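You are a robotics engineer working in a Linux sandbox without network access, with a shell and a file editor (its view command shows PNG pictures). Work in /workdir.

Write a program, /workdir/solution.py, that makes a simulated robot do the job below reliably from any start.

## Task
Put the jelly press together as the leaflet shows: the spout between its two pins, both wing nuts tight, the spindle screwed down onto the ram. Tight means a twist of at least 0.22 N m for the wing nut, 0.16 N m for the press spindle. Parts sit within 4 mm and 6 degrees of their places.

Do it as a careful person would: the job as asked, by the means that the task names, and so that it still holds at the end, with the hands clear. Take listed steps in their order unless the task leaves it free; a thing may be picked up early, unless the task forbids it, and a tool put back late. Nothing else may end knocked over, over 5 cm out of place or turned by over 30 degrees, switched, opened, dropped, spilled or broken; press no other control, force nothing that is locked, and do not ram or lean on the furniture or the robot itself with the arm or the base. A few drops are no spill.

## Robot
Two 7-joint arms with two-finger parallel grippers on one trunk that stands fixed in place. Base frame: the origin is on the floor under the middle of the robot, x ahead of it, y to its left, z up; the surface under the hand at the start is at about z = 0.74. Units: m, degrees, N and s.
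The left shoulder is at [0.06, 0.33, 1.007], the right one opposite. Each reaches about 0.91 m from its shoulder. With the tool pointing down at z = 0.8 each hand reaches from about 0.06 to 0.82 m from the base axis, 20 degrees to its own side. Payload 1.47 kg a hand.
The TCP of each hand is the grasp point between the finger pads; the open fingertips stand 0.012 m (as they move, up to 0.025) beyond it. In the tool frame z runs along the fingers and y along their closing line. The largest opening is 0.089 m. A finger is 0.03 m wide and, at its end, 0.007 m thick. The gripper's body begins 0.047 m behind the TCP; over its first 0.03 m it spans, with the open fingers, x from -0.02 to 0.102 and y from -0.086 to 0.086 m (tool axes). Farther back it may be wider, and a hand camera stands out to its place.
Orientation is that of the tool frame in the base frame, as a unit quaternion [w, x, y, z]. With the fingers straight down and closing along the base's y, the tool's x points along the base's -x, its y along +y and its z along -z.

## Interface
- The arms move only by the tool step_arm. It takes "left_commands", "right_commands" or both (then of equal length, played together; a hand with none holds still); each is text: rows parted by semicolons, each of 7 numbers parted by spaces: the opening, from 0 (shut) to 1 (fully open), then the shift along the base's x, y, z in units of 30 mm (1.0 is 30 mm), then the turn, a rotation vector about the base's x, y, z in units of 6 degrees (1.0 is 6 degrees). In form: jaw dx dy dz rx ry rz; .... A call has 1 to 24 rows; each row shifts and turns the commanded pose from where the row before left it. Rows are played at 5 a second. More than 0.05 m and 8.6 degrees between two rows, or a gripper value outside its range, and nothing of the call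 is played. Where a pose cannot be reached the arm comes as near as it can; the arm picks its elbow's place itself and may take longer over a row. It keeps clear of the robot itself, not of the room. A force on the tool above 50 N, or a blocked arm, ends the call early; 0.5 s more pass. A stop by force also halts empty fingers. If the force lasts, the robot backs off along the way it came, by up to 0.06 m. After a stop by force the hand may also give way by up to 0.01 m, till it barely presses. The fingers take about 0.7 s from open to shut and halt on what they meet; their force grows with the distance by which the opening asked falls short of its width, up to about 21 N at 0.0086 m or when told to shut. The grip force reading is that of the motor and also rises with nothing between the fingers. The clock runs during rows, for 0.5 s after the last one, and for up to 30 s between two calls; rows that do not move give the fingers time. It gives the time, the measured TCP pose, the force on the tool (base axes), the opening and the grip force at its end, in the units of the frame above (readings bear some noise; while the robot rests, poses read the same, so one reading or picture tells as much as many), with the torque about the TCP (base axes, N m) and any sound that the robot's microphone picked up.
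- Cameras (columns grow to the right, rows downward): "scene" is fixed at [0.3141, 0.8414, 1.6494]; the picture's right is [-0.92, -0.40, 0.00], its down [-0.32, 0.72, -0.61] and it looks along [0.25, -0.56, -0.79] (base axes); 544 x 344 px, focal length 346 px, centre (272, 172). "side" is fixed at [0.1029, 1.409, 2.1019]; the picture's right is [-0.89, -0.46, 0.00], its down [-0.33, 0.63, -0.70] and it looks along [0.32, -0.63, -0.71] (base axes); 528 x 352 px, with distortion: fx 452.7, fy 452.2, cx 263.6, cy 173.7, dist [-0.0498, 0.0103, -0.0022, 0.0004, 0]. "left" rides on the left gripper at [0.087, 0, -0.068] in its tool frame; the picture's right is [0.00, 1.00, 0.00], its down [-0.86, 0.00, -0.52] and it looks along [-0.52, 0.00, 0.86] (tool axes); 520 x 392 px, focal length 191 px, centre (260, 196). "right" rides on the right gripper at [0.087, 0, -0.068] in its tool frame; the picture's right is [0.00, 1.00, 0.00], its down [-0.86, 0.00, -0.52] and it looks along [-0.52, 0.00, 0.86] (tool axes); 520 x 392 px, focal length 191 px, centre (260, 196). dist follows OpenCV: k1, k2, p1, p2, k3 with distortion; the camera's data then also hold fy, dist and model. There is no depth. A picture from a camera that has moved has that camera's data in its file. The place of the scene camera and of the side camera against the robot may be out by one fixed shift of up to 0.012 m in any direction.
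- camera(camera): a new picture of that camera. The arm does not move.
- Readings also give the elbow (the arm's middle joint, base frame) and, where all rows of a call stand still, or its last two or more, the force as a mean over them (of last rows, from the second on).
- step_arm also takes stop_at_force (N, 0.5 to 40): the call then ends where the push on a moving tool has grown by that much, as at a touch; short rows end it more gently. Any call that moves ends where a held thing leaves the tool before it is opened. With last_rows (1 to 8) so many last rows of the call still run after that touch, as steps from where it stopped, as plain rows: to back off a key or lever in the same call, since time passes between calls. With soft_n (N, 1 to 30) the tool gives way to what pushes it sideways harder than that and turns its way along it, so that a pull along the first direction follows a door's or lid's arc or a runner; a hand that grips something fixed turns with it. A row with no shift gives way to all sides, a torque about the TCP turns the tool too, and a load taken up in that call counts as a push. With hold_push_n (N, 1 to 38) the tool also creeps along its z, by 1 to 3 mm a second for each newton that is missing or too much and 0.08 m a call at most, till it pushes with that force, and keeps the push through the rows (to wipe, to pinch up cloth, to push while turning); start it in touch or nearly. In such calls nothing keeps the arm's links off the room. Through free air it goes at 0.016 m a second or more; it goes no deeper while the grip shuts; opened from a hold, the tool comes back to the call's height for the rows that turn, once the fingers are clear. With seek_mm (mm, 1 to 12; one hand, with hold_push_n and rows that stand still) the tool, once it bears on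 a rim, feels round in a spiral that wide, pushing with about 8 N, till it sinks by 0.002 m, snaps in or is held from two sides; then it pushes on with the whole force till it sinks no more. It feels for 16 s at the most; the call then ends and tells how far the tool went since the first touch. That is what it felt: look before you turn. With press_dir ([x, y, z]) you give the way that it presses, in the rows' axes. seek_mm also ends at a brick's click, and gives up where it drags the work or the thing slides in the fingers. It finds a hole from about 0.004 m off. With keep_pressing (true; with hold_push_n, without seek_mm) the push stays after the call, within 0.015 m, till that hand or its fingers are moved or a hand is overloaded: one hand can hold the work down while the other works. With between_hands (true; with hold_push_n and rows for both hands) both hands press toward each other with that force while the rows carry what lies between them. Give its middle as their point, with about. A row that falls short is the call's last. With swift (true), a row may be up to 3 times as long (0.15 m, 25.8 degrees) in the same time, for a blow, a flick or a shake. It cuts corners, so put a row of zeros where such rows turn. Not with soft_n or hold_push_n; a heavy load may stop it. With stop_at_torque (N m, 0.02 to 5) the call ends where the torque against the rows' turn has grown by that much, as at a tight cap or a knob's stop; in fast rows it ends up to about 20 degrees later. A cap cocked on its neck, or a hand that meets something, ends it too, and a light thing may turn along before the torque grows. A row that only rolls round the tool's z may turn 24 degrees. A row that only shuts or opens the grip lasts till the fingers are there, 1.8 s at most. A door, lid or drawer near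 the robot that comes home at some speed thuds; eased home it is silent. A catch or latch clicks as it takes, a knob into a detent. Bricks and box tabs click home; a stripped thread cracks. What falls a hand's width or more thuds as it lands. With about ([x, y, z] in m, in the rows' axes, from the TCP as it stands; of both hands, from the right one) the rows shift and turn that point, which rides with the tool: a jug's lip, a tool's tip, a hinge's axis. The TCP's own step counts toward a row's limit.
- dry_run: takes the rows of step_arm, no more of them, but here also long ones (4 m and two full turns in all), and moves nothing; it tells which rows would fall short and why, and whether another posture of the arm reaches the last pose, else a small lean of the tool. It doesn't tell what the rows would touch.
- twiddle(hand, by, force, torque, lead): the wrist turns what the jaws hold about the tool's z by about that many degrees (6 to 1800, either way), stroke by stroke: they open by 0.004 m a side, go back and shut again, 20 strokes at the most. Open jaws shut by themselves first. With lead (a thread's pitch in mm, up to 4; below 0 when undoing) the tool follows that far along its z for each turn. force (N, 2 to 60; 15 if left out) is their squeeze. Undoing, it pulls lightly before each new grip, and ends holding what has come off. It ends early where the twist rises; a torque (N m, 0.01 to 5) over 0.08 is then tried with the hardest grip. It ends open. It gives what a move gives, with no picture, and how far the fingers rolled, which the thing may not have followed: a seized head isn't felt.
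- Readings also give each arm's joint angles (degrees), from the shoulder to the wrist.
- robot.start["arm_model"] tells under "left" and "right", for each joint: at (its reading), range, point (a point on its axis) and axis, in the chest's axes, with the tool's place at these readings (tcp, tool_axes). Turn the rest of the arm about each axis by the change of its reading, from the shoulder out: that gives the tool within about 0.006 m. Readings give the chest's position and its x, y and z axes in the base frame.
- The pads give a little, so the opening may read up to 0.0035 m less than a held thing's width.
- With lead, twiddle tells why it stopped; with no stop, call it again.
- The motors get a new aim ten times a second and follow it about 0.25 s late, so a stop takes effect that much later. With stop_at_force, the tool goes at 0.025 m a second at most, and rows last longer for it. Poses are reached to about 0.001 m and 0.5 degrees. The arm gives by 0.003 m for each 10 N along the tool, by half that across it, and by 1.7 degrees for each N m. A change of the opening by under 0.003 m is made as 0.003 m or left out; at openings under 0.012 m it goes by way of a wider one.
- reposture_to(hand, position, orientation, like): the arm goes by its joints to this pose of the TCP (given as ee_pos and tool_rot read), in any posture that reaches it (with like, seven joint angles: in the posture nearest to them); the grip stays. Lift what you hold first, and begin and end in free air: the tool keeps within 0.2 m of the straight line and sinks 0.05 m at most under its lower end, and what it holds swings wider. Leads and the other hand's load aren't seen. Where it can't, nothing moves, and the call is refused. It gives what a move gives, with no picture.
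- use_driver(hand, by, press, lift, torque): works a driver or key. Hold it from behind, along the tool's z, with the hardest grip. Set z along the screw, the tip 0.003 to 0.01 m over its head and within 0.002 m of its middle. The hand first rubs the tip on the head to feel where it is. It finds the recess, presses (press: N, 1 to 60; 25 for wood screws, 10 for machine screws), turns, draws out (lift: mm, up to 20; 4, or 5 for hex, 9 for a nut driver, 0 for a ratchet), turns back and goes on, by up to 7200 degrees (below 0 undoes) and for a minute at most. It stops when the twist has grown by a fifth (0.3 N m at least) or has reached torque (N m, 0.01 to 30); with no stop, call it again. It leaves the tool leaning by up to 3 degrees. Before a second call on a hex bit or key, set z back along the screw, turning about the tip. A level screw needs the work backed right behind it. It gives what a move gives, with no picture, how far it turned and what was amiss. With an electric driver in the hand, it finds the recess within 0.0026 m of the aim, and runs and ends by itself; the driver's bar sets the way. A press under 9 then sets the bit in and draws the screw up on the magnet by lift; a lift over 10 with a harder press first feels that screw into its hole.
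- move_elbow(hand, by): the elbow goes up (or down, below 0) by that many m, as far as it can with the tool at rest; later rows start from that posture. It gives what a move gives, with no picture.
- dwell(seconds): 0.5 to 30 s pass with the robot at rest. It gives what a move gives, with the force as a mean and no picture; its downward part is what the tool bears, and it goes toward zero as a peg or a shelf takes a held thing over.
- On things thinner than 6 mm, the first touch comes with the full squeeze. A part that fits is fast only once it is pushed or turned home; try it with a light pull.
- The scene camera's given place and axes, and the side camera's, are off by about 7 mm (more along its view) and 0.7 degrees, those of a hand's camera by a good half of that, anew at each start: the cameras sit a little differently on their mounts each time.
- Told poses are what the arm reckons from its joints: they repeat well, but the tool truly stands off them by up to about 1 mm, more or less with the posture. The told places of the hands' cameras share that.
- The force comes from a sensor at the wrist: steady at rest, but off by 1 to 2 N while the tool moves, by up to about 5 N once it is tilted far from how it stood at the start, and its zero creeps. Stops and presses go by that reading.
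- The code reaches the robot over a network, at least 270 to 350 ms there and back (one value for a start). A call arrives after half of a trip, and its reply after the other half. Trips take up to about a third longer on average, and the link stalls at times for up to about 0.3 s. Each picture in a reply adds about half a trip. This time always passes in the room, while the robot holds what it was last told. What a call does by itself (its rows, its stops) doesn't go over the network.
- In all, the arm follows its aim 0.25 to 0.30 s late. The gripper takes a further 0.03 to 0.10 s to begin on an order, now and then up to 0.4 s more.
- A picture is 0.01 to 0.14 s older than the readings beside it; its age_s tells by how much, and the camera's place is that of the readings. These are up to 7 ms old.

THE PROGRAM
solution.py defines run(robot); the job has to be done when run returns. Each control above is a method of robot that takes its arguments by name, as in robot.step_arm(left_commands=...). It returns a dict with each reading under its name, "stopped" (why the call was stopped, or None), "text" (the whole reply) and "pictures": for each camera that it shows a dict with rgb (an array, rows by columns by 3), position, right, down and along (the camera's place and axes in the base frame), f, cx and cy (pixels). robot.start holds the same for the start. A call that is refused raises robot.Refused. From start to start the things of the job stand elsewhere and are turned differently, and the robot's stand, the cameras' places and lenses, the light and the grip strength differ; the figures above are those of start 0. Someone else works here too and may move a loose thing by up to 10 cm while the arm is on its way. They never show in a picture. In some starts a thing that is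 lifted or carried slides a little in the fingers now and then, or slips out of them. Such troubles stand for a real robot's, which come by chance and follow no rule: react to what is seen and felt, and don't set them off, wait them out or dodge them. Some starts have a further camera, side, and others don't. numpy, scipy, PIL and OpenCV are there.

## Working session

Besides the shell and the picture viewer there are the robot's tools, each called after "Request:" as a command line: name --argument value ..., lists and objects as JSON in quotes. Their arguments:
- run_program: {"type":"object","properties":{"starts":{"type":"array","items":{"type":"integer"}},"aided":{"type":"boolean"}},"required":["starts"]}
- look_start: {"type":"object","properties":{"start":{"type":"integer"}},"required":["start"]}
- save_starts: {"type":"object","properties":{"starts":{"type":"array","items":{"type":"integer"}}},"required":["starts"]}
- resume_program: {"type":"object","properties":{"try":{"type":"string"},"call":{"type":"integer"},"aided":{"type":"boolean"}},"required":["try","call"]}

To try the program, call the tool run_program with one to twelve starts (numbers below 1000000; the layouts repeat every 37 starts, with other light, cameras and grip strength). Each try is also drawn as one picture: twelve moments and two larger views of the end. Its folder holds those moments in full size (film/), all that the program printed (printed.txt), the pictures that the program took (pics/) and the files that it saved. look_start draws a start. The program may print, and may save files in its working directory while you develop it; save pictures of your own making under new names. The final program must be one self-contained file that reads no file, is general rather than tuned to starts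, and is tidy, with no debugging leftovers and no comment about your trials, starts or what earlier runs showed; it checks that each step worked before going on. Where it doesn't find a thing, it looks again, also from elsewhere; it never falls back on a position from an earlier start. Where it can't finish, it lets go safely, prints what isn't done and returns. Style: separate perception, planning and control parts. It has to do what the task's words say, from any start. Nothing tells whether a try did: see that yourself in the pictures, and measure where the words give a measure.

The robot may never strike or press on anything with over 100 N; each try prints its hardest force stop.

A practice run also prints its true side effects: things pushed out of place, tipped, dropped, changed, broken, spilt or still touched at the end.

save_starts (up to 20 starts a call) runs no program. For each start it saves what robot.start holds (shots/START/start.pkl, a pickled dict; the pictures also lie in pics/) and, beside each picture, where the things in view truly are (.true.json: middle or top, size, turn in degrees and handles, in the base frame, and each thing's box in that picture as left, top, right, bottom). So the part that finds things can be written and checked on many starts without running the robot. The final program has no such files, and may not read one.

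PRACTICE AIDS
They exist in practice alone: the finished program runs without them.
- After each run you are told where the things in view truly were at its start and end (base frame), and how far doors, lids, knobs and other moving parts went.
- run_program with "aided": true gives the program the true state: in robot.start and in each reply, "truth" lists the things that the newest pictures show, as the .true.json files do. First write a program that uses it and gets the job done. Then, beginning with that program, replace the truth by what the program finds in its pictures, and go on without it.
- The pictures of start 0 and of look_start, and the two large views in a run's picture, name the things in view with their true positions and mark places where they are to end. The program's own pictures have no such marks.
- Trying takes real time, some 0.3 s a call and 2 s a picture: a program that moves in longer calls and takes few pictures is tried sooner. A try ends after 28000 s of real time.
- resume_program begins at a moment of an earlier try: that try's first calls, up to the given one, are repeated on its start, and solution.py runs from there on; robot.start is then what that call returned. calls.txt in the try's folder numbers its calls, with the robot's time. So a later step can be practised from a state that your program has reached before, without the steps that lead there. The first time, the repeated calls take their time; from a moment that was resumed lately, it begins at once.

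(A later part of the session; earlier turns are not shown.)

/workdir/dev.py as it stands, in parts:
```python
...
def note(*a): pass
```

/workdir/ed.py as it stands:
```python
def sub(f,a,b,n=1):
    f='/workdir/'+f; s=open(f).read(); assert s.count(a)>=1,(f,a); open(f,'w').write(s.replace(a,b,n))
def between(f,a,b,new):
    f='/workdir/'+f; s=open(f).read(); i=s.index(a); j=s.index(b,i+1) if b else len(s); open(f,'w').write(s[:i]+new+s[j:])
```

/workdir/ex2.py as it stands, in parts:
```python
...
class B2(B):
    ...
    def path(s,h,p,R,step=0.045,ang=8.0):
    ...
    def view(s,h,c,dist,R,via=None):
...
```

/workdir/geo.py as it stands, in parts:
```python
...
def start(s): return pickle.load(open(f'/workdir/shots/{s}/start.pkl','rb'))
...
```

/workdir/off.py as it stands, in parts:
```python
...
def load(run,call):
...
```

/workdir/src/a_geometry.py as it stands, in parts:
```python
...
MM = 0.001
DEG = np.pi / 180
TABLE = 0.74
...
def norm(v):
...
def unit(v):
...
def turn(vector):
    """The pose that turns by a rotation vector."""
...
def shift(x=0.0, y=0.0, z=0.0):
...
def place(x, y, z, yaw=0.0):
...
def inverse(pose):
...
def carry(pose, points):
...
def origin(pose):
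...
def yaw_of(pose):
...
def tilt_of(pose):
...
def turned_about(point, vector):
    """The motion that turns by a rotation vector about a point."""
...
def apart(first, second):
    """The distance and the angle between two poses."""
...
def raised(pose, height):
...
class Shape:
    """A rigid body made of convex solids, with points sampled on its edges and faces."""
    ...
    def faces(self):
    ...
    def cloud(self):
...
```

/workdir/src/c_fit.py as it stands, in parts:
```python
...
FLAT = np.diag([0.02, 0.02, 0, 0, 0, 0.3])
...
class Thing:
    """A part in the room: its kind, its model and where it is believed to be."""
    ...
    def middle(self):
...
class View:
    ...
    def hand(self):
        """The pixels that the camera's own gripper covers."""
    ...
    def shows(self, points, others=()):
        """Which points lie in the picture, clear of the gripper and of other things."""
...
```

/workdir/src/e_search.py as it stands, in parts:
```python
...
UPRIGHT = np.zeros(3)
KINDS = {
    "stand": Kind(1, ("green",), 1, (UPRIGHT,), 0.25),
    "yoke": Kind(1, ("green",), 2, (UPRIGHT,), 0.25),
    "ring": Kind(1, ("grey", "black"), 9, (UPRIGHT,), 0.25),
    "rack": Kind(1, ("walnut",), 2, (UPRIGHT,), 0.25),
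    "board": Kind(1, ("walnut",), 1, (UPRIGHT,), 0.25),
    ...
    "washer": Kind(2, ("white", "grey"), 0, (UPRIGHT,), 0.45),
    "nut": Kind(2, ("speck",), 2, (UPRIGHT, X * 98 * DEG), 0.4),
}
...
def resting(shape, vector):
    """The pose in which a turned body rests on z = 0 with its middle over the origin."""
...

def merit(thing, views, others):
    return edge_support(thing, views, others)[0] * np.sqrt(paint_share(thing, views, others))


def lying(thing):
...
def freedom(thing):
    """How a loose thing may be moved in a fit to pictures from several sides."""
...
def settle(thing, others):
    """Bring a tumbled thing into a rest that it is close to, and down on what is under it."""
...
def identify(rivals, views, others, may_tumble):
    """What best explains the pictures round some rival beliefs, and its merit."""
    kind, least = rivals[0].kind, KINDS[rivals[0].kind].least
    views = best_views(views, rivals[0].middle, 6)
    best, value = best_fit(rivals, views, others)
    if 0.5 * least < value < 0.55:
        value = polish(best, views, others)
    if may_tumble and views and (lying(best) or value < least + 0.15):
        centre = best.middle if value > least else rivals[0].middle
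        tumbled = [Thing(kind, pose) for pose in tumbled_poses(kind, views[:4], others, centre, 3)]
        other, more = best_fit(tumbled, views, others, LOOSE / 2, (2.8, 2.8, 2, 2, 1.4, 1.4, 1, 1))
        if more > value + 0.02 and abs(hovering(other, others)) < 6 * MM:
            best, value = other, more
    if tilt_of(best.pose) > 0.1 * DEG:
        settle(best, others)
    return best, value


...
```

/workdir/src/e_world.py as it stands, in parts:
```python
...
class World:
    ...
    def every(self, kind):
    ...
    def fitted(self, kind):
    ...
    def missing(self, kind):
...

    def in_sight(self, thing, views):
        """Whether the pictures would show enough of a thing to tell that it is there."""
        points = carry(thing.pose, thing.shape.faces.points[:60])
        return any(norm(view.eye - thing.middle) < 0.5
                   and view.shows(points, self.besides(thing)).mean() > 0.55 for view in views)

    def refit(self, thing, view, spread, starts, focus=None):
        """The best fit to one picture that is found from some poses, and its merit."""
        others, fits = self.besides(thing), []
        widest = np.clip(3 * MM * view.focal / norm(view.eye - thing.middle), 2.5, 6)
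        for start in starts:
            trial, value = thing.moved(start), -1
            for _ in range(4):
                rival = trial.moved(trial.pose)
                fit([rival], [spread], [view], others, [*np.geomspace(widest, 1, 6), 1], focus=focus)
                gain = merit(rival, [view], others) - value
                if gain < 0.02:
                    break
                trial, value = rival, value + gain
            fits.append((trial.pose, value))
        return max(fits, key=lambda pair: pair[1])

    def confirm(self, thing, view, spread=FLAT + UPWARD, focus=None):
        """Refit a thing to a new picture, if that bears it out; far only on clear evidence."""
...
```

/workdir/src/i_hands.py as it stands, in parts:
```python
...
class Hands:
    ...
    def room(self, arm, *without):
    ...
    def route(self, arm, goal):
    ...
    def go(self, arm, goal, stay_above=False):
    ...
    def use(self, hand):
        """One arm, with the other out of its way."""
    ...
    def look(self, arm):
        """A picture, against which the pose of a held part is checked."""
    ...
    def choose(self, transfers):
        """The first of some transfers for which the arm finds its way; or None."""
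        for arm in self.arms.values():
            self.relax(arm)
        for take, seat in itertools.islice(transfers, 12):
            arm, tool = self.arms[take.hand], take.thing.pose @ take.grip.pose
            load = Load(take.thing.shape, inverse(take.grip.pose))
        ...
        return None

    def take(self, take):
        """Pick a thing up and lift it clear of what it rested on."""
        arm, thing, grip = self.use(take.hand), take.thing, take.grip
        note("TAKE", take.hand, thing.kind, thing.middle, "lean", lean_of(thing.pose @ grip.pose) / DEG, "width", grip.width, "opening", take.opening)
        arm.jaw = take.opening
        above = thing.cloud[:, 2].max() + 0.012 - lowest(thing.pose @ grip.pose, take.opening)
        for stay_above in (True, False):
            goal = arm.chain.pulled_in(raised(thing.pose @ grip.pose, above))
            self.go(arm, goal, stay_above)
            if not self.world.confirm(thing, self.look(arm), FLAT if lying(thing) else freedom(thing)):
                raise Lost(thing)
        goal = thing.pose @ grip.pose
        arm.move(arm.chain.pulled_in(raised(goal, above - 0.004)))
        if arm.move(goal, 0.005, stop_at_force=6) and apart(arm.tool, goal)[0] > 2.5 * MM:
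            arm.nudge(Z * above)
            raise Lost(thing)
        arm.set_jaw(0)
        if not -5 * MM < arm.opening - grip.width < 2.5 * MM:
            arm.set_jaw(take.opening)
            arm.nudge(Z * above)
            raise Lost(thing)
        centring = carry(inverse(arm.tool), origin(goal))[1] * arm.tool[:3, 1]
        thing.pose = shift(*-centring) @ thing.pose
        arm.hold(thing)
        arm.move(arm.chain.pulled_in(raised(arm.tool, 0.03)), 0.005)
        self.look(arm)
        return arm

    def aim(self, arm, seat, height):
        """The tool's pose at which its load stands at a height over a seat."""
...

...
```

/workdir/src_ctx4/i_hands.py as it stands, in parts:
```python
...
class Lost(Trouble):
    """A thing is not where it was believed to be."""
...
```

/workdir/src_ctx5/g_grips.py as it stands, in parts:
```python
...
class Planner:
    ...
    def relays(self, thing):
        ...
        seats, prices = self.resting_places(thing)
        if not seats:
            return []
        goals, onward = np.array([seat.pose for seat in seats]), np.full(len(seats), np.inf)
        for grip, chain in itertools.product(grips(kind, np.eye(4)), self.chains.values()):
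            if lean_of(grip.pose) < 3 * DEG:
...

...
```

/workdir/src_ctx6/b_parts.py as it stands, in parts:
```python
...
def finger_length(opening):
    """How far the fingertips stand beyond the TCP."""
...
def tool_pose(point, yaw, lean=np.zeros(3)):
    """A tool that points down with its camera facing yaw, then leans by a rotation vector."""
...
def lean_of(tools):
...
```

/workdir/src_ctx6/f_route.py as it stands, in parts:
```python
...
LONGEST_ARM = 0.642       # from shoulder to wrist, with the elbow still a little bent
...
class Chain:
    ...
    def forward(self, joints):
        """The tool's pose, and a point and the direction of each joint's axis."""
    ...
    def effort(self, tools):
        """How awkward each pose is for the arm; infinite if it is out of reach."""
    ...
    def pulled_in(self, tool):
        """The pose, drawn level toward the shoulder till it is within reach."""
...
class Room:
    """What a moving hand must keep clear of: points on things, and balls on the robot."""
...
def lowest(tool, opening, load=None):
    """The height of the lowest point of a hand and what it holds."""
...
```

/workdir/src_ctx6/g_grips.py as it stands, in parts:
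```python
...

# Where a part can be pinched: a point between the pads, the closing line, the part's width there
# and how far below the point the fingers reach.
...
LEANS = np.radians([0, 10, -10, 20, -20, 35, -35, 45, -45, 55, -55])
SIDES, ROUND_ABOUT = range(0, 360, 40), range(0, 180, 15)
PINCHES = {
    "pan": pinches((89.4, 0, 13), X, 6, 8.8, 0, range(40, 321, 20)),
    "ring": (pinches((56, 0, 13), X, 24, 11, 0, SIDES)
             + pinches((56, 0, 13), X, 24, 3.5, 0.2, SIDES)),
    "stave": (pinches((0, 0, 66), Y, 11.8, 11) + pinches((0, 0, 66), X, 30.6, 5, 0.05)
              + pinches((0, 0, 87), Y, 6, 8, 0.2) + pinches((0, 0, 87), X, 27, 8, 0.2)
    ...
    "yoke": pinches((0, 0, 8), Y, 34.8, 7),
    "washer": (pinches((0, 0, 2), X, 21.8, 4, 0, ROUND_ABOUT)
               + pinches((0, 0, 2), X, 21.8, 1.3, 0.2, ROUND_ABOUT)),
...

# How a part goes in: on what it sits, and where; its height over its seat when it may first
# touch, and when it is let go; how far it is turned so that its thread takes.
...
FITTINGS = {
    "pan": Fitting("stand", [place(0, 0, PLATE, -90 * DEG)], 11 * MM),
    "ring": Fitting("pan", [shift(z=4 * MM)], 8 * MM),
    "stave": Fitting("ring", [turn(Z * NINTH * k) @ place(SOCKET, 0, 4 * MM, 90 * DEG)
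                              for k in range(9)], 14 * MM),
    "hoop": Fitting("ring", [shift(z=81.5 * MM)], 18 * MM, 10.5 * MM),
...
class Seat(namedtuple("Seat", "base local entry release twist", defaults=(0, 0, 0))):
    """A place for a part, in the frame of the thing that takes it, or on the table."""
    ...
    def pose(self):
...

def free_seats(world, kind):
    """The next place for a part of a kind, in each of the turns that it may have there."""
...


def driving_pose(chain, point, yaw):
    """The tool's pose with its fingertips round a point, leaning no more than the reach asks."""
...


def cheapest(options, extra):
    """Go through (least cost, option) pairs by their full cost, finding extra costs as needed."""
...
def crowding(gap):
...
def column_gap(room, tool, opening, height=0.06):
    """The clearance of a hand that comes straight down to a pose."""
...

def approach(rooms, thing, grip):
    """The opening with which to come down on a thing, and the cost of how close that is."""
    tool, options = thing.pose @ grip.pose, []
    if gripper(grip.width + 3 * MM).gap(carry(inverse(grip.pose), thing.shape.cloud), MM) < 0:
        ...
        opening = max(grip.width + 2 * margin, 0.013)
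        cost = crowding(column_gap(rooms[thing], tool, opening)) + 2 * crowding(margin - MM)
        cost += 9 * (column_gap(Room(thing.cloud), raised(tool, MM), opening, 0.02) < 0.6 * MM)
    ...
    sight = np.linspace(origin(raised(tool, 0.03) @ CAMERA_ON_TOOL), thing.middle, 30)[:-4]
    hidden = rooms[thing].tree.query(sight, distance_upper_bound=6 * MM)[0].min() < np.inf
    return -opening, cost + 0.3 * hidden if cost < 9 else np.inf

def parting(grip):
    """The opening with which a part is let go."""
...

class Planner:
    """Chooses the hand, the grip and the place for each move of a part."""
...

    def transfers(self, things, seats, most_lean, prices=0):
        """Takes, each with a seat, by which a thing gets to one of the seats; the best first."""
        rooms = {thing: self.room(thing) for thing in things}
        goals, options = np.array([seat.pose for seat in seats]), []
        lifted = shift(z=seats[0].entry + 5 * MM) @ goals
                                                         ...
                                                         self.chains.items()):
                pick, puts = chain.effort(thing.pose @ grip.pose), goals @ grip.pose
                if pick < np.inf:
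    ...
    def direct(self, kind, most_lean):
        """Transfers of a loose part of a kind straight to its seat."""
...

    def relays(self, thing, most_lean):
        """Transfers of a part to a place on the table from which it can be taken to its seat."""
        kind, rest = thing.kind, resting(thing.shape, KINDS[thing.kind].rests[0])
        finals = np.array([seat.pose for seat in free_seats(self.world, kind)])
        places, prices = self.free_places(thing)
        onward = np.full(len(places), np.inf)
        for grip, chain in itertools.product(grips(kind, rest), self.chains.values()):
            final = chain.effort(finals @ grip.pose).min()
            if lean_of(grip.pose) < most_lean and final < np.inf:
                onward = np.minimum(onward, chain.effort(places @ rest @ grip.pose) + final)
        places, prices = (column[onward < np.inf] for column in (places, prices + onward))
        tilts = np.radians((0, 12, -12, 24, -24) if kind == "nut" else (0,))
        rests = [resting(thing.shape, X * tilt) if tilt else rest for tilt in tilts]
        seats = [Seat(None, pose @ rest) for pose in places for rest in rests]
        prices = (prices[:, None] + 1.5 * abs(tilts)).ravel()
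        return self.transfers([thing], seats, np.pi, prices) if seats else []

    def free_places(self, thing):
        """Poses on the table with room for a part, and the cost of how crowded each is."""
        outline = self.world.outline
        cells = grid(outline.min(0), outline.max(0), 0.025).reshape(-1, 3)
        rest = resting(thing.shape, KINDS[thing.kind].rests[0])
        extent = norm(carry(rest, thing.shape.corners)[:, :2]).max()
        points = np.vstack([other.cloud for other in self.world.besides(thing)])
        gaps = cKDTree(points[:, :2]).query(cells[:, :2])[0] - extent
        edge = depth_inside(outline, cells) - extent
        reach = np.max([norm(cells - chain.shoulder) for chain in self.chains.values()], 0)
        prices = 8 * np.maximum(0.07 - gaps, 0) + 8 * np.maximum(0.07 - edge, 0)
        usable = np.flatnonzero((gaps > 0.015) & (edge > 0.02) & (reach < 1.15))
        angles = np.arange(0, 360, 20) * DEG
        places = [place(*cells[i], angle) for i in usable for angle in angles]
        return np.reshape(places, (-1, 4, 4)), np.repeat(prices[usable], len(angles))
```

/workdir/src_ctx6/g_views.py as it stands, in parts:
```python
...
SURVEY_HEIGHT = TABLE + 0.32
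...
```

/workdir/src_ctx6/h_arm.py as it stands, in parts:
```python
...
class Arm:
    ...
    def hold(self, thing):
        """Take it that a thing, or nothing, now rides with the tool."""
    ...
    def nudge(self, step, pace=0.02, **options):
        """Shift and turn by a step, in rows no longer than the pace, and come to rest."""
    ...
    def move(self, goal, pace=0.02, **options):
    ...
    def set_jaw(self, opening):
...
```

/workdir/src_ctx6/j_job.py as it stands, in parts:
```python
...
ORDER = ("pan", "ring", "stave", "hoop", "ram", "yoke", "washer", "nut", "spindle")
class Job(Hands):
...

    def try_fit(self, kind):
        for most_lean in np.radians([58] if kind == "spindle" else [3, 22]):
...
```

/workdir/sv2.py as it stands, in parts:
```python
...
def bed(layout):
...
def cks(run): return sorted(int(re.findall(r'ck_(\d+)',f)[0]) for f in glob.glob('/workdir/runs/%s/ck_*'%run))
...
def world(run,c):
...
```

View /workdir/v/a.png

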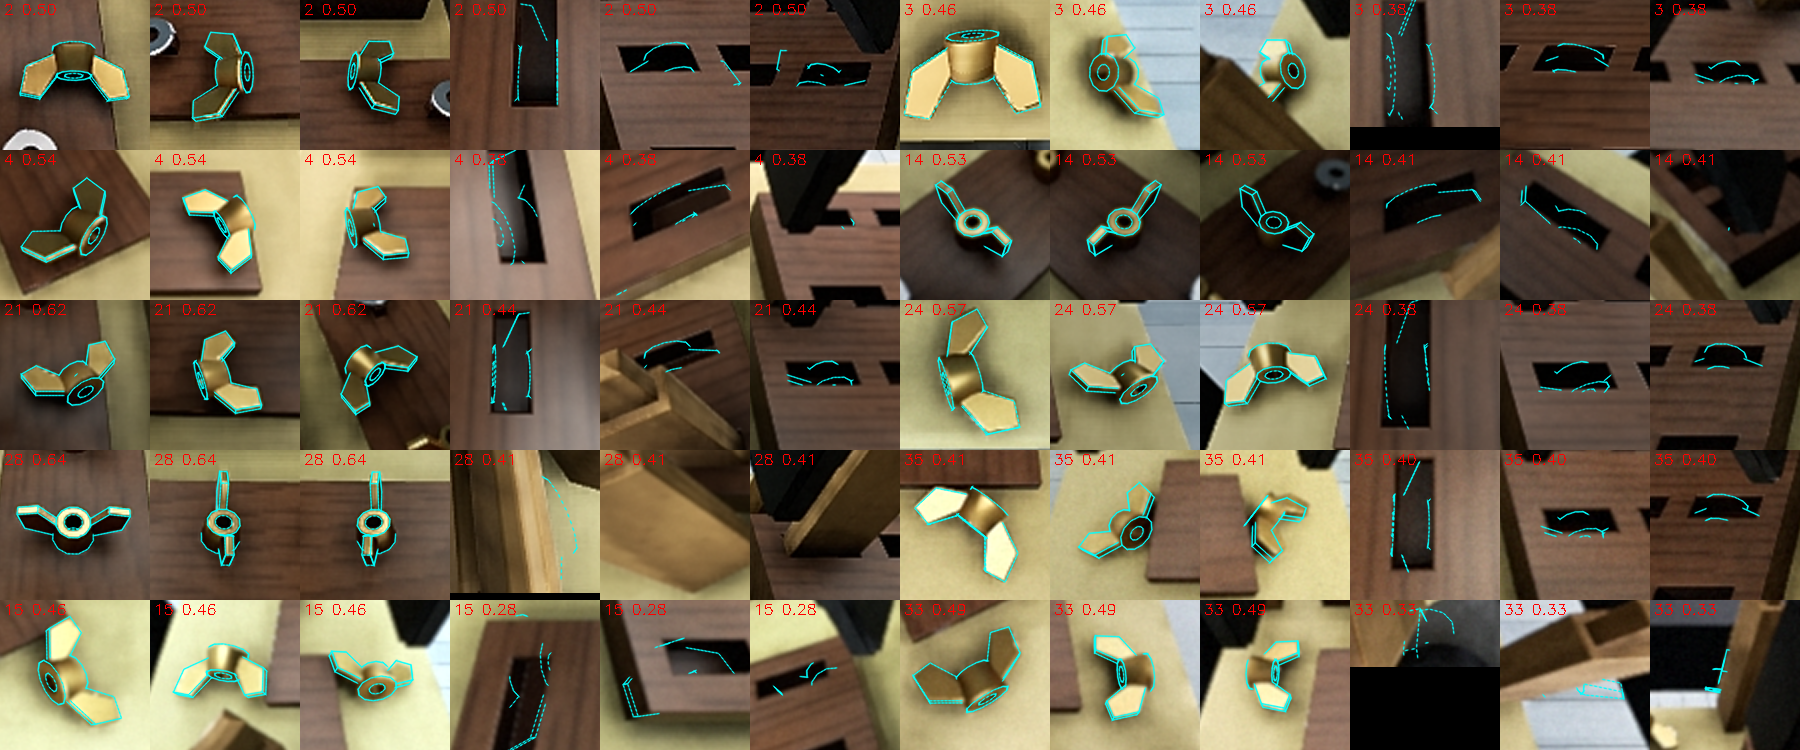

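```bash
cd /workdir && python - <<'EOF'
from ed import *
sub('src/e_search.py','''        settle(best, others)
    return best, value
''','''        settle(best, others)
    return best, value * min(1, exposure(best, views, others) / 0.6) ** 2
''')
sub('src/e_search.py','''def merit(thing''','''def exposure(thing, views, others):
    """The largest share of a thing that any one of the views would show."""
    points = carry(thing.pose, thing.shape.faces.points[:60])
    others = [other for other in others if other is not thing]
    return max((view.shows(points, others).mean() for view in views
                if norm(view.eye - thing.middle) < 0.35 + 6 * thing.shape.radius), default=0)


def merit(thing''')
sub('src/e_search.py','(UPRIGHT, X * 98 * DEG), 0.4)','(UPRIGHT, X * 98 * DEG), 0.36)')
between('src/e_world.py','    def in_sight(','    def refit','''    def in_sight(self, thing, views):
        """Whether the pictures would show enough of a thing to tell that it is there."""
        return exposure(thing, views, self.things) > 0.55

''')
# planner
between('src/g_grips.py','# Where a part can be pinched','LEANS =','''# Where a part can be pinched: a point between the pads, the closing line, the part's width there,
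# how far below the point the fingers reach, and whether the pads meet only a small spot.
Pinch = namedtuple("Pinch", "point axis width depth price spot")
# The tool's pose in the part's frame once it holds it, and as the fingers begin to close.
Grip = namedtuple("Grip", "pose closing width price")
Take = namedtuple("Take", "hand thing grip opening")


def pinches(point, axis, width, depth, price=0.0, degrees=(0,), spot=False):
    return [Pinch(carry(turn(Z * angle * DEG), MM * np.array(point)),
                  carry(turn(Z * angle * DEG), axis), width * MM, depth * MM, price, spot)
            for angle in degrees]


''')
between('src/g_grips.py','    "washer": (pinches','# How a part goes in','''    "washer": (pinches((0, 0, 2), X, 21.8, 4, 0, ROUND_ABOUT, spot=True)
               + pinches((0, 0, 2), X, 21.8, 1.3, 0.2, ROUND_ABOUT, spot=True)),
    "nut": (pinches((0, 0, 17), Y, 3.4, 4) + pinches((0, 0, 18.5), X, 44.6, 5.3, 0.3, spot=True)
            + pinches((0, 0, 18.5), X, 44.6, 3.8, 0.6, spot=True)
            + pinches((0, 0, 11), Z, 22.2, 5, 0.2) + pinches((0, 0, 11), Z, 22.2, 2, 0.4)
            + pinches((0, 0, 6), Z, 12.2, -2.5, 0.6) + pinches((0, 0, 9), X, 43, 2, 0.8)),
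    "spindle": (pinches((0, 0, 67.3), Y, 48, 8, 0, (0, 60, 120))
                + pinches((0, 0, 67.3), X, 51.8, 12, 0.2, (0, 60, 120))
                + pinches((0, 0, 67.3), Z, 14.6, -8, 0.2)),
}


def grips(kind, pose):
    """The grips on a part in a pose, from above or leaning about the closing line.

    Where that line slopes, the tool either slopes with it or stays level and lets the pads turn
    the part into line.
    """
    found, back = [], inverse(pose)
    for pinch in PINCHES[kind]:
        point, axis = carry(pose, pinch.point), pose[:3, :3] @ pinch.axis
        slope = np.arcsin(np.clip(axis[2], -1, 1))
        if abs(slope) > 55 * DEG:
            continue
        down = unit(axis[2] * axis - Z)
        aside = np.cross(axis, down)
        for lean, flip in itertools.product(LEANS, (1, -1)):
            along, rise = np.cos(lean) * down + np.sin(lean) * aside, 0.015 * abs(np.sin(lean))
            offset = rise
            if pinch.spot:
                offset = 0.015 * np.cos(lean) - 1.2 * pinch.depth * np.tan(45 * DEG - abs(lean))
            tip = point + (pinch.depth - rise) * down + np.sign(lean) * offset * aside
            tool = shift(*tip - finger_length(pinch.width) * along)
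            tool[:3, :3] = np.c_[np.cross(flip * axis, along), flip * axis, along]
            if abs(slope) < 27 * DEG:
                found.append(Grip(back @ tool, back @ tool, pinch.width, pinch.price))
            if abs(slope) > 4 * DEG:
                level = turned_about(point, aside * slope) @ tool
                found.append(Grip(back @ tool, back @ level, pinch.width, pinch.price + abs(slope)))
    return found


''')
sub('src/g_grips.py','tool, options = thing.pose @ grip.pose, []','tool, options = thing.pose @ grip.closing, []')
sub('src/g_grips.py','pick, puts = chain.effort(thing.pose @ grip.pose), goals @ grip.pose','pick, puts = chain.effort(thing.pose @ grip.closing), goals @ grip.pose')
between('src/g_grips.py','    def relays(','    def free_places','''    def relays(self, thing, most_lean):
        """Transfers of a part to a place on the table from which it can go on to its seat."""
        kind, shape = thing.kind, thing.shape
        rest = resting(shape, KINDS[kind].rests[0])
        finals = np.array([seat.pose for seat in free_seats(self.world, kind)])
        onward = [(grip, chain, chain.effort(finals @ grip.pose).min())
                  for grip in grips(kind, rest) if lean_of(grip.pose) < most_lean
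                  for chain in self.chains.values()]
        places, prices = self.waiting_places(thing, rest, onward)
        tilts = np.radians((0, 12, -12, 24, -24) if kind == "nut" else (0,))
        rests = [resting(shape, X * tilt) if tilt else rest for tilt in tilts]
        seats = [Seat(None, pose @ rest) for pose in places for rest in rests]
        return self.transfers([thing], seats, np.pi, (prices[:, None] + abs(tilts)).ravel())

    def detours(self, thing):
        """Transfers of a lying part to a place where it lies free and can be stood up."""
        seats, prices = [], []
        for vector in KINDS[thing.kind].rests[1:]:
            rest = resting(thing.shape, vector)
            onward = [(grip, chain, lean_of(grip.pose)) for grip in grips(thing.kind, rest)
                      if lean_of(grip.pose) < 70 * DEG for chain in self.chains.values()]
            places, more = self.waiting_places(thing, rest, onward)
            seats += [Seat(None, pose @ rest) for pose in places]
            prices += list(more)
        return self.transfers([thing], seats, np.pi, np.array(prices))

    def waiting_places(self, thing, rest, onward):
        """Free places at which a part at rest can be taken by a grip that goes on, with costs."""
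        places, prices = self.free_places(thing, rest)
        best = np.full(len(places), np.inf)
        for grip, chain, cost in onward:
            if cost < np.inf and approach({}, Thing(thing.kind, raised(rest, TABLE)), grip)[1] < np.inf:
                best = np.minimum(best, chain.effort(places @ rest @ grip.pose) + grip.price + cost)
        return places[best < np.inf], (prices + best)[best < np.inf]

''')
sub('src/g_grips.py','def free_places(self, thing):','def free_places(self, thing, rest):')
sub('src/g_grips.py','''        rest = resting(thing.shape, KINDS[thing.kind].rests[0])
        extent''','''        extent''')
sub('src/g_grips.py','def approach(rooms, thing, grip):','def approach(room, thing, grip):')
sub('src/g_grips.py','cost = crowding(column_gap(rooms[thing], tool, opening)) + 2','cost = crowding(column_gap(room, tool, opening)) + 2')
sub('src/g_grips.py','hidden = rooms[thing].tree','hidden = room.tree')
sub('src/g_grips.py','approach(rooms, thing, grip)\n','approach(rooms[thing], thing, grip)\n')
sub('src/g_grips.py','approach({}, Thing','approach(Room([]), Thing')
sub('src/g_grips.py','''        rooms = {thing: self.room(thing) for thing in things}
''','''        if not seats:
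            return
        rooms = {thing: self.room(thing) for thing in things}
''')
sub('src/i_hands.py','''self.arms[take.hand], take.thing.pose @ take.grip.pose''','''self.arms[take.hand], take.thing.pose @ take.grip.closing''')
between('src/i_hands.py','    def take(self','    def aim(','''    def take(self, take):
        """Pick a thing up and lift it clear of what it rested on."""
        arm, thing, grip = self.use(take.hand), take.thing, take.grip
        note("TAKE", take.hand, thing.kind, thing.middle, "tilt", round(tilt_of(thing.pose) / DEG), "lean", round(lean_of(thing.pose @ grip.closing) / DEG), "width", grip.width, "opening", take.opening)
        arm.jaw = take.opening
        above = thing.cloud[:, 2].max() + 0.012 - lowest(thing.pose @ grip.closing, take.opening)
        for stay_above in (True, False):
            goal = arm.chain.pulled_in(raised(thing.pose @ grip.closing, above))
            self.go(arm, goal, stay_above)
            if not self.world.confirm(thing, self.look(arm), FLAT if lying(thing) else freedom(thing)):
                raise Lost(thing)
        goal = thing.pose @ grip.closing
        arm.move(arm.chain.pulled_in(raised(goal, above - 0.004)))
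        if arm.move(goal, 0.005, stop_at_force=6) and apart(arm.tool, goal)[0] > 2.5 * MM:
            arm.nudge(Z * above)
            raise Lost(thing)
        arm.set_jaw(0)
        if not max(0.55 * grip.width - 3 * MM, 0.8 * MM) < arm.opening < grip.width + 2.5 * MM:
            arm.set_jaw(take.opening)
            arm.nudge(Z * above)
            raise Lost(thing)
        centring = carry(inverse(arm.tool), origin(goal))[1]
        thing.pose = goal @ shift(y=-centring) @ inverse(grip.pose)
        arm.hold(thing)
        arm.move(arm.chain.pulled_in(raised(arm.tool, 0.03)), 0.005)
        self.look(arm)
        return arm

''')
EOF
cat > t27.py <<'EOF'
"""offline planner dry run on the survey bed"""
from sv2 import *
import dev
S=pickle.load(open('shots/0/start.pkl','rb'))
class R: start=S
def desc(tag,take,seat): 
    th=take.thing; return '[%s %s %s w%.0f/%.0f lean%.0f,%.0f%s%s]'%(tag,th.kind[:3],take.hand[0],take.grip.width*1e3,take.opening*1e3,lean_of(th.pose@take.grip.closing)/DEG,lean_of(seat.pose@take.grip.pose)/DEG,' tilt%.0f'%(tilt_of(seat.pose)/DEG) if tilt_of(seat.pose)>0.05 else '',' lev' if apart(take.grip.pose,take.grip.closing)[1]>0.01 else '')
for n in (list(map(int,sys.argv[2:])) or range(37))[int(sys.argv[1])::2]:
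    H=Job(R()); W=H.world; W.outline=world(bed(n),cks(bed(n))[0])[0].outline
    W.things=[Thing(k,p,Shape(s,6*MM) if s else None) for k,p,s in pickle.load(open('/tmp/w%d.pkl'%n,'rb'))]
    W.things=[t for t in W.things if t.kind!='clutter' or t.shape.high[2]>TABLE+0.05]
    for a in H.arms.values():
        side=np.sign(a.chain.shoulder[1]); r=H.route(a,tool_pose((0.3, side * 0.55, SURVEY_HEIGHT + 0.02), side * 130 * DEG)); a.joints=r.joints; a.tool=a.chain.forward(r.joints)[0]
    out=[]; t0=time.time()
    for kind in ORDER:
        for k in range(len(W.every(kind))):
            for tries in range(4):
                plan=H.plan(kind)
                if not plan:
                    out.append('FAIL '+kind); th=W.loose(kind)[0]; th.pose=free_seats(W,kind)[0].pose; th.fitted=True; break
                take,seat=plan; th=take.thing
                if not seat.base or lean_of(seat.pose@take.grip.pose)>0.05: out.append(desc('put' if seat.base else 'relay',take,seat))
                th.pose=seat.pose
                if seat.base: th.fitted=True; break
                if tilt_of(th.pose)<0.5: th.pose=place(*th.middle[:2],TABLE,yaw_of(th.pose))
    print(n,' '.join(out),'%.0fs'%(time.time()-t0),flush=True)
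EOF
python - <<'EOF'
import sys; sys.path.insert(0,'/workdir')
from ed import *
sub('src/j_job.py','''    def try_fit(self, kind):''','''    def plan(self, kind):
        """The next move that brings a part of a kind to its seat, or nearer to it; or None."""
        loose = self.world.loose(kind)
        for most_lean in np.radians([58] if kind == "spindle" else [3, 22]):
            for transfers in [self.planner.direct(kind, most_lean),
                              *(self.planner.relays(thing, most_lean) for thing in loose)]:
                plan = self.choose(transfers)
                if plan:
                    return plan
        for thing in loose:
            plan = self.choose(self.planner.detours(thing))
            if plan:
                return plan
        return None

    def try_fit(self, kind):''')
sub('src/g_grips.py','return self.transfers([thing], seats, np.pi, (prices','yield from self.transfers([thing], seats, np.pi, (prices')
EOF
export OMP_NUM_THREADS=1; (python t27.py 0 0 1 9 11 16 32 23 3 > a.log 2>&1 & python t27.py 1 0 1 9 11 16 32 23 3 > b.log 2>&1; wait); sort -n a.log b.log
```

```text
    plan=H.plan(kind)
    plan=H.plan(kind)
  File "/workdir/t27.py", line 18, in <module>
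  File "/workdir/t27.py", line 18, in <module>
  File "<string>", line 1848, in rows
  File "<string>", line 1848, in rows
  File "<string>", line 1860, in travel
  File "<string>", line 1860, in travel
  File "<string>", line 1934, in go
  File "<string>", line 1934, in go
  File "<string>", line 1939, in relax
  File "<string>", line 1939, in relax
  File "<string>", line 2003, in choose
  File "<string>", line 2003, in choose
  File "<string>", line 2203, in plan
  File "<string>", line 2203, in plan
AttributeError: 'R' object has no attribute 'step_arm'
AttributeError: 'R' object has no attribute 'step_arm'
Traceback (most recent call last):
Traceback (most recent call last):
```

```bash
cd /workdir && sed -i 's/^    out=\[\]; t0=time.time()/    H.relax=lambda a: None\n    for a in H.arms.values(): a.joints=a.chain.elbow_up(a.tool)\n    out=[]; t0=time.time()/' t27.py && export OMP_NUM_THREADS=1; (python t27.py 0 0 1 9 11 16 32 23 3 > a.log 2>&1 & python t27.py 1 0 1 9 11 16 32 23 3 > b.log 2>&1; wait); sort -n a.log b.log
```

```text
    plan=H.plan(kind)
  File "/workdir/t27.py", line 20, in <module>
  File "<string>", line 1561, in free_seats
  File "<string>", line 1675, in direct
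  File "<string>", line 2201, in plan
0 [relay sta r w31/53 lean20,20] [relay sta l w12/34 lean0,0] [relay sta l w12/34 lean0,0] [relay sta l w12/34 lean0,0] [relay sta l w12/34 lean0,0] [relay sta l w12/34 lean0,0] [relay sta l w12/34 lean0,0] [relay sta l w12/34 lean0,0] [relay sta l w12/34 lean0,0] [relay sta l w12/34 lean0,0] [relay sta l w12/34 lean0,0] [relay sta l w12/34 lean0,0] [relay sta l w12/34 lean0,0] [relay sta l w12/34 lean0,0] [relay sta l w12/34 lean0,0] [relay sta l w12/34 lean0,0] [relay sta l w12/34 lean0,0] [relay sta l w12/34 lean0,0] [relay sta l w12/34 lean0,0] [relay sta l w12/34 lean0,0] [relay sta l w12/34 lean0,0] [relay sta l w12/34 lean0,0] [relay sta l w12/34 lean0,0] [relay sta l w12/34 lean0,0] [relay sta l w12/34 lean0,0] [relay sta l w12/34 lean0,0] [relay sta l w12/34 lean0,0] [relay sta l w12/34 lean0,0] [relay sta l w12/34 lean0,0] [relay sta l w12/34 lean0,0] [relay sta l w12/34 lean0,0] [relay sta l w12/34 lean0,0] [relay sta l w12/34 lean0,0] [relay sta l w12/34 lean0,0] [relay sta l w12/34 lean0,0] [relay sta l w12/34 lean0,0] [relay ram l w31/53 lean45,45] [relay was r w22/44 lean0,0] [relay was r w22/44 lean0,0] [put was l w22/44 lean20,20] [relay nut r w3/25 lean0,0] [relay nut r w45/67 lean0,0 tilt98] [relay nut r w45/67 lean55,31 tilt12] [relay nut l w3/25 lean20,20] [relay nut l w3/25 lean20,20] [put spi l w48/70 lean45,45] 29s
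Traceback (most recent call last):
ValueError: max() iterable argument is empty
1 [relay sta l w31/53 lean10,10] [relay sta l w27/49 lean35,35] [relay sta r w12/34 lean10,10] [relay hoo l w4/26 lean20,20] [relay ram l w31/53 lean20,20] [relay was r w22/44 lean0,0] [relay nut r w22/44 lean10,8 tilt98 lev] [relay nut r w45/67 lean35,39 tilt24] [put spi l w48/70 lean20,20] 16s
9 [relay sta r w12/34 lean0,0] [relay sta r w12/34 lean0,0] [relay sta r w12/34 lean0,0] [relay sta l w12/34 lean10,10] [relay ram l w31/53 lean35,35] [relay was r w22/44 lean0,0] [relay nut r w43/65 lean38,2 tilt98] [relay nut r w45/67 lean35,39 tilt24] [put spi r w48/70 lean20,20] 16s
11 [relay sta r w12/34 lean0,0] [relay sta r w12/34 lean0,0] [relay ram l w31/53 lean10,10] [relay nut r w45/67 lean35,41 tilt24 lev] [relay nut r w45/67 lean22,8 tilt98] [relay nut r w45/67 lean55,19 tilt24] 26s
16 [relay sta r w12/34 lean0,0] [relay sta l w31/53 lean35,35] [relay sta r w31/53 lean20,20] [relay hoo r w4/26 lean0,0] [relay ram l w31/53 lean20,20] [relay was r w22/44 lean0,0] [relay was r w22/44 lean0,0] [relay nut r w3/25 lean0,0] FAIL nut [put spi r w48/70 lean35,35] 13s
23 [relay sta l w12/34 lean35,35] [relay sta r w12/34 lean0,0] [relay sta r w12/34 lean0,0] FAIL stave [relay was r w22/44 lean0,0] [relay nut r w3/25 lean0,0] [relay spi r w15/37 lean45,45 tilt90] [put spi r w52/74 lean45,45] 10s
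```

```bash
cd /workdir && python - <<'EOF'
from ed import *
between('src/g_grips.py','def free_seats(','def driving_pose','''def seats_for(world, kind):
    """All places for the parts of a kind."""
    base, spots, *fitting = FITTINGS[kind]
    return [Seat(thing, spot, *fitting) for thing in world.every(base) for spot in spots]


''')
between('src/g_grips.py','    def transfers(','    def detours(','''    def next_seat(self, kind):
        """The next place for a part of a kind, in each of the turns that it may have there.

        Places at the end of the arms' reach come first, then those that are close to a post.
        """
        def urgency(seat):
            tool = tool_pose(origin(seat.pose) + 0.1 * Z, 0)
            stretch = min(chain.stretch(tool) for chain in self.chains.values())
            return max(stretch, LONGEST_ARM), abs(carry(inverse(stand.pose), origin(seat.pose))[0])

        (stand,), taken = self.world.every("stand"), self.world.fitted(kind)
        seat = max((seat for seat in seats_for(self.world, kind) if all(
            norm((origin(seat.pose) - origin(other.pose))[:2]) > 0.015 for other in taken)),
            key=urgency)
        turns = 24 if seat.twist else KINDS[kind].symmetry or 12
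        return [seat._replace(local=seat.local @ turn(Z * 2 * np.pi * k / turns))
                for k in range(turns)]

    def transfers(self, things, seats, most_lean, prices=0):
        """Takes, each with a seat, by which a thing gets to one of the seats; the best first."""
        if not seats:
            return
        rooms = {thing: self.room(thing) for thing in things}
        goals, options = np.array([seat.pose for seat in seats]), []
        for thing in things:
            ways = prices + 0.3 * norm(goals[:, :3, 3] - origin(thing.pose))
            for grip, (hand, chain) in itertools.product(grips(thing.kind, thing.pose),
                                                         self.chains.items()):
                pick = chain.effort(thing.pose @ grip.closing) + grip.price
                if pick < np.inf:
                    costs = pick + ways + put_efforts(chain, grip, goals, seats[0], most_lean)
                    options += [(costs[i], (hand, thing, grip, seats[i]))
                                for i in np.argsort(costs)[:6] if costs[i] < np.inf]
        approaches = {}

        def extra(hand, thing, grip, seat):
            if id(grip) not in approaches:
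                approaches[id(grip)] = approach(rooms[thing], thing, grip)
            cost = approaches[id(grip)][1]
            return cost + put_crowding(rooms[thing], grip, seat) if cost < np.inf else cost

        for hand, thing, grip, seat in cheapest(options, extra):
            yield Take(hand, thing, grip, approaches[id(grip)][0]), seat

    def direct(self, kind, most_lean):
        """Transfers of a loose part of a kind straight to its seat."""
        things = [thing for thing in self.world.loose(kind)
                  if kind == "spindle" or tilt_of(thing.pose) < 30 * DEG]
        return self.transfers(things, self.next_seat(kind), most_lean)

    def relays(self, thing, most_lean):
        """Transfers of a part to a place on the table from which it can go on to its seat."""
        kind, shape, room = thing.kind, thing.shape, self.room(thing)
        rest, finals, onward = resting(shape, KINDS[kind].rests[0]), self.next_seat(kind), []
        goals = np.array([seat.pose for seat in finals])
        for grip, chain in itertools.product(grips(kind, rest), self.chains.values()):
            efforts = put_efforts(chain, grip, goals, finals[0], most_lean)
            costs = (efforts[i] + put_crowding(room, grip, finals[i])
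                     for i in np.argsort(efforts)[:6] if efforts[i] < np.inf)
            onward.append((grip, chain, next((cost for cost in costs if cost < np.inf), np.inf)))
        places, prices = self.waiting_places(thing, rest, onward)
        tilts = np.radians((0, 12, -12, 24, -24) if kind == "nut" and lying(thing) else (0,))
        rests = [resting(shape, X * tilt) if tilt else rest for tilt in tilts]
        seats = [Seat(None, pose @ rest) for pose in places for rest in rests]
        yield from self.transfers([thing], seats, np.pi, (prices[:, None] + abs(tilts)).ravel())

''')
between('src/g_grips.py','def parting(','class Planner','''def parting(width):
    """The opening with which a part is let go."""
    return max(width + 7 * MM, 0.013)


def put_efforts(chain, grip, goals, seat, most_lean):
    """How awkward it is to bring a gripped part to each of some poses, fitted like a seat."""
    efforts = chain.effort(shift(z=seat.entry + 5 * MM) @ goals @ grip.pose)
    if seat.twist:
        efforts = np.maximum(efforts, chain.effort(goals @ turn(-Z * seat.twist) @ grip.pose))
    return np.where(lean_of(goals @ grip.pose) < most_lean, efforts, np.inf)


def put_crowding(room, grip, seat):
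    tool = raised(seat.pose, seat.release) @ grip.pose
    return crowding(column_gap(room, tool, parting(grip.width)))


''')
sub('t27.py','free_seats(W,kind)[0]','H.planner.next_seat(kind)[0]')
sub('t27.py',"    for kind in ORDER:","    if W.missing('washer'): W.things.append(Thing('washer',W.every('board')[0].pose@shift(0.0055,0,0.016)))\n    for kind in ORDER:")
sub('t27.py',"out.append('FAIL '+kind);","out.append('FAIL %s %d'%(kind,k)); pickle.dump([(t.kind,t.pose,t.fitted,t.shape.solids if t.kind=='clutter' else None) for t in W.things],open('/tmp/f%d%s.pkl'%(n,kind),'wb'));")
sub('t27.py',"if not seat.base or lean_of","if lying(th) or (not seat.base and tries) or seat.base and lean_of")
sub('t27.py',"                th.pose=seat.pose\n","                if not seat.base: relays+=1\n                th.pose=seat.pose\n")
sub('t27.py',"out=[]; t0","relays=0; out=[]; t0")
sub('t27.py',"print(n,' '.join(out)","print(n,'R%d'%relays,' '.join(out)")
EOF
export OMP_NUM_THREADS=1; (python t27.py 0 > a.log 2>&1 & python t27.py 1 > b.log 2>&1; wait); sort -n a.log b.log | sed 's/relay/rl/g; s/lean/L/g; s/tilt/T/g'
```

```text
0 R6 [put sta l w31/53 L10,10] [put was l w22/44 L20,20] [put nut l w43/65 L20,20] [rl nut r w45/67 L0,0 T98] [rl nut l w45/67 L35,39 T24] [put spi l w48/70 L45,45] 16s
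1 R8 [rl nut r w22/44 L10,8 T98 lev] [rl nut r w45/67 L35,39 T24] [put spi l w48/70 L20,20] 16s
2 R10 [rl nut r w45/67 L0,0 T98] [rl nut r w45/67 L35,39 T24] [rl spi r w52/74 L45,45 T90] [rl spi l w15/37 L10,10 T90] [rl spi l w15/37 L10,10 T90] [rl spi l w15/37 L10,10 T90] 18s
3 R3 [rl nut l w45/67 L45,29 T24] [put spi l w48/70 L10,10] 10s
4 R6 [rl nut r w45/67 L35,45 T24] [put spi r w52/74 L35,55] 14s
5 R4 [rl nut r w22/44 L0,8 T98 lev] [rl nut r w45/67 L35,39 T24] [put spi l w48/70 L10,10] 18s
6 R5 [rl sta l w12/26 L55,35] FAIL nut 1 [rl spi r w52/74 L10,10 T90] [put spi r w52/74 L35,55] 14s
7 R3  8s
8 R6 FAIL stave 8 FAIL yoke 0 [rl spi r w15/37 L10,10 T90] [put spi l w52/74 L55,35] 12s
9 R9 [rl nut r w43/65 L38,2 T98] [rl nut r w45/67 L35,39 T24] [put spi r w48/70 L20,20] 26s
10 R8 [rl sta l w12/20 L1,0 T90] [rl sta l w12/34 L55,35] [rl spi r w52/74 L35,35 T90] [rl spi r w15/37 L10,10 T90] [rl spi r w52/74 L0,0 T90] [put spi l w52/74 L45,45] 27s
11 R6 [rl nut r w45/67 L35,41 T24 lev] [rl nut r w45/67 L22,8 T98] [rl nut r w45/67 L35,39 T24] 33s
12 R5 [put spi r w48/70 L20,20] 12s
13 R3 [put spi l w48/70 L10,10] 9s
14 R3  9s
15 R5 [rl nut r w45/67 L36,37 T24] [put spi r w52/74 L45,45] 20s
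16 R8 FAIL nut 1 [put spi r w48/70 L35,35] 25s
17 R5 [put was l w22/44 L20,20] [put nut l w3/25 L20,20] [rl spi r w15/37 L20,20 T90] [put spi r w52/74 L35,55] 16s
18 R9 [rl nut r w45/59 L35,39 T24] [rl nut r w45/67 L35,39 T24] [put spi l w48/70 L20,20] 24s
19 R1 [put was l w22/44 L10,10] [put nut l w3/25 L10,10] [put spi r w52/74 L45,45] 12s
20 R2 [put spi r w48/70 L10,10] 12s
21 R4 [put nut l w3/25 L10,10] [rl nut l w45/67 L45,29 T24] [put spi l w48/70 L20,20] 17s
22 R9 [put spi r w52/74 L35,55] 14s
23 R9 FAIL stave 8 [rl spi r w15/37 L45,45 T90] [rl spi r w15/37 L10,10 T90] [rl spi r w15/37 L10,10 T90] [rl spi r w15/37 L10,10 T90] 15s
24 R6 [rl nut l w45/67 L45,29 T24] [rl nut r w22/44 L8,8 T98] [rl nut r w45/67 L35,39 T24] [put spi l w48/70 L10,10] 26s
25 R2 [put spi l w48/70 L10,10] 11s
26 R5 [rl sta l w12/34 L35,55] [put was l w22/44 L10,10] [put nut l w3/25 L10,10] [rl spi r w52/74 L0,0 T90] [put spi l w52/74 L55,35] 11s
27 R7 [put sta l w31/53 L10,10] [put sta l w6/28 L10,10] [put was r w22/44 L10,10] [put nut l w3/25 L10,10] [put spi r w48/70 L35,35] 18s
28 R5 [rl spi r w52/74 L20,20 T90] [put spi r w52/74 L35,55] 12s
29 R2 [put spi r w52/74 L35,55] 10s
30 R4 [rl spi r w52/74 L20,20 T90] [put spi l w52/74 L35,55] 11s
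31 R4 [rl nut r w45/67 L45,28 T24 lev] [put spi l w48/70 L20,20] 13s
32 R6 [rl sta l w31/53 L55,50] [put spi l w48/56 L45,45 lev] 32s
33 R2 FAIL stave 8 [rl nut l w45/67 L35,39 T24] [put spi r w48/70 L10,10] 22s
34 R5 FAIL stave 8 [put spi r w52/74 L35,55] 30s
35 R3 FAIL nut 1 [put spi r w48/62 L35,55 lev] 32s
36 R16 [rl sta r w12/34 L0,0] [rl sta r w12/34 L0,0] [rl sta r w12/34 L0,0] [rl sta r w12/34 L0,0] [rl sta r w12/34 L0,0] [rl sta r w12/34 L0,0] [rl nut l w45/67 L35,39 T24] [rl spi r w52/74 L0,0 T90] [rl spi r w52/74 L0,0 T90] [rl spi r w52/74 L0,0 T90] [rl spi r w52/74 L0,0 T90] 41s
```

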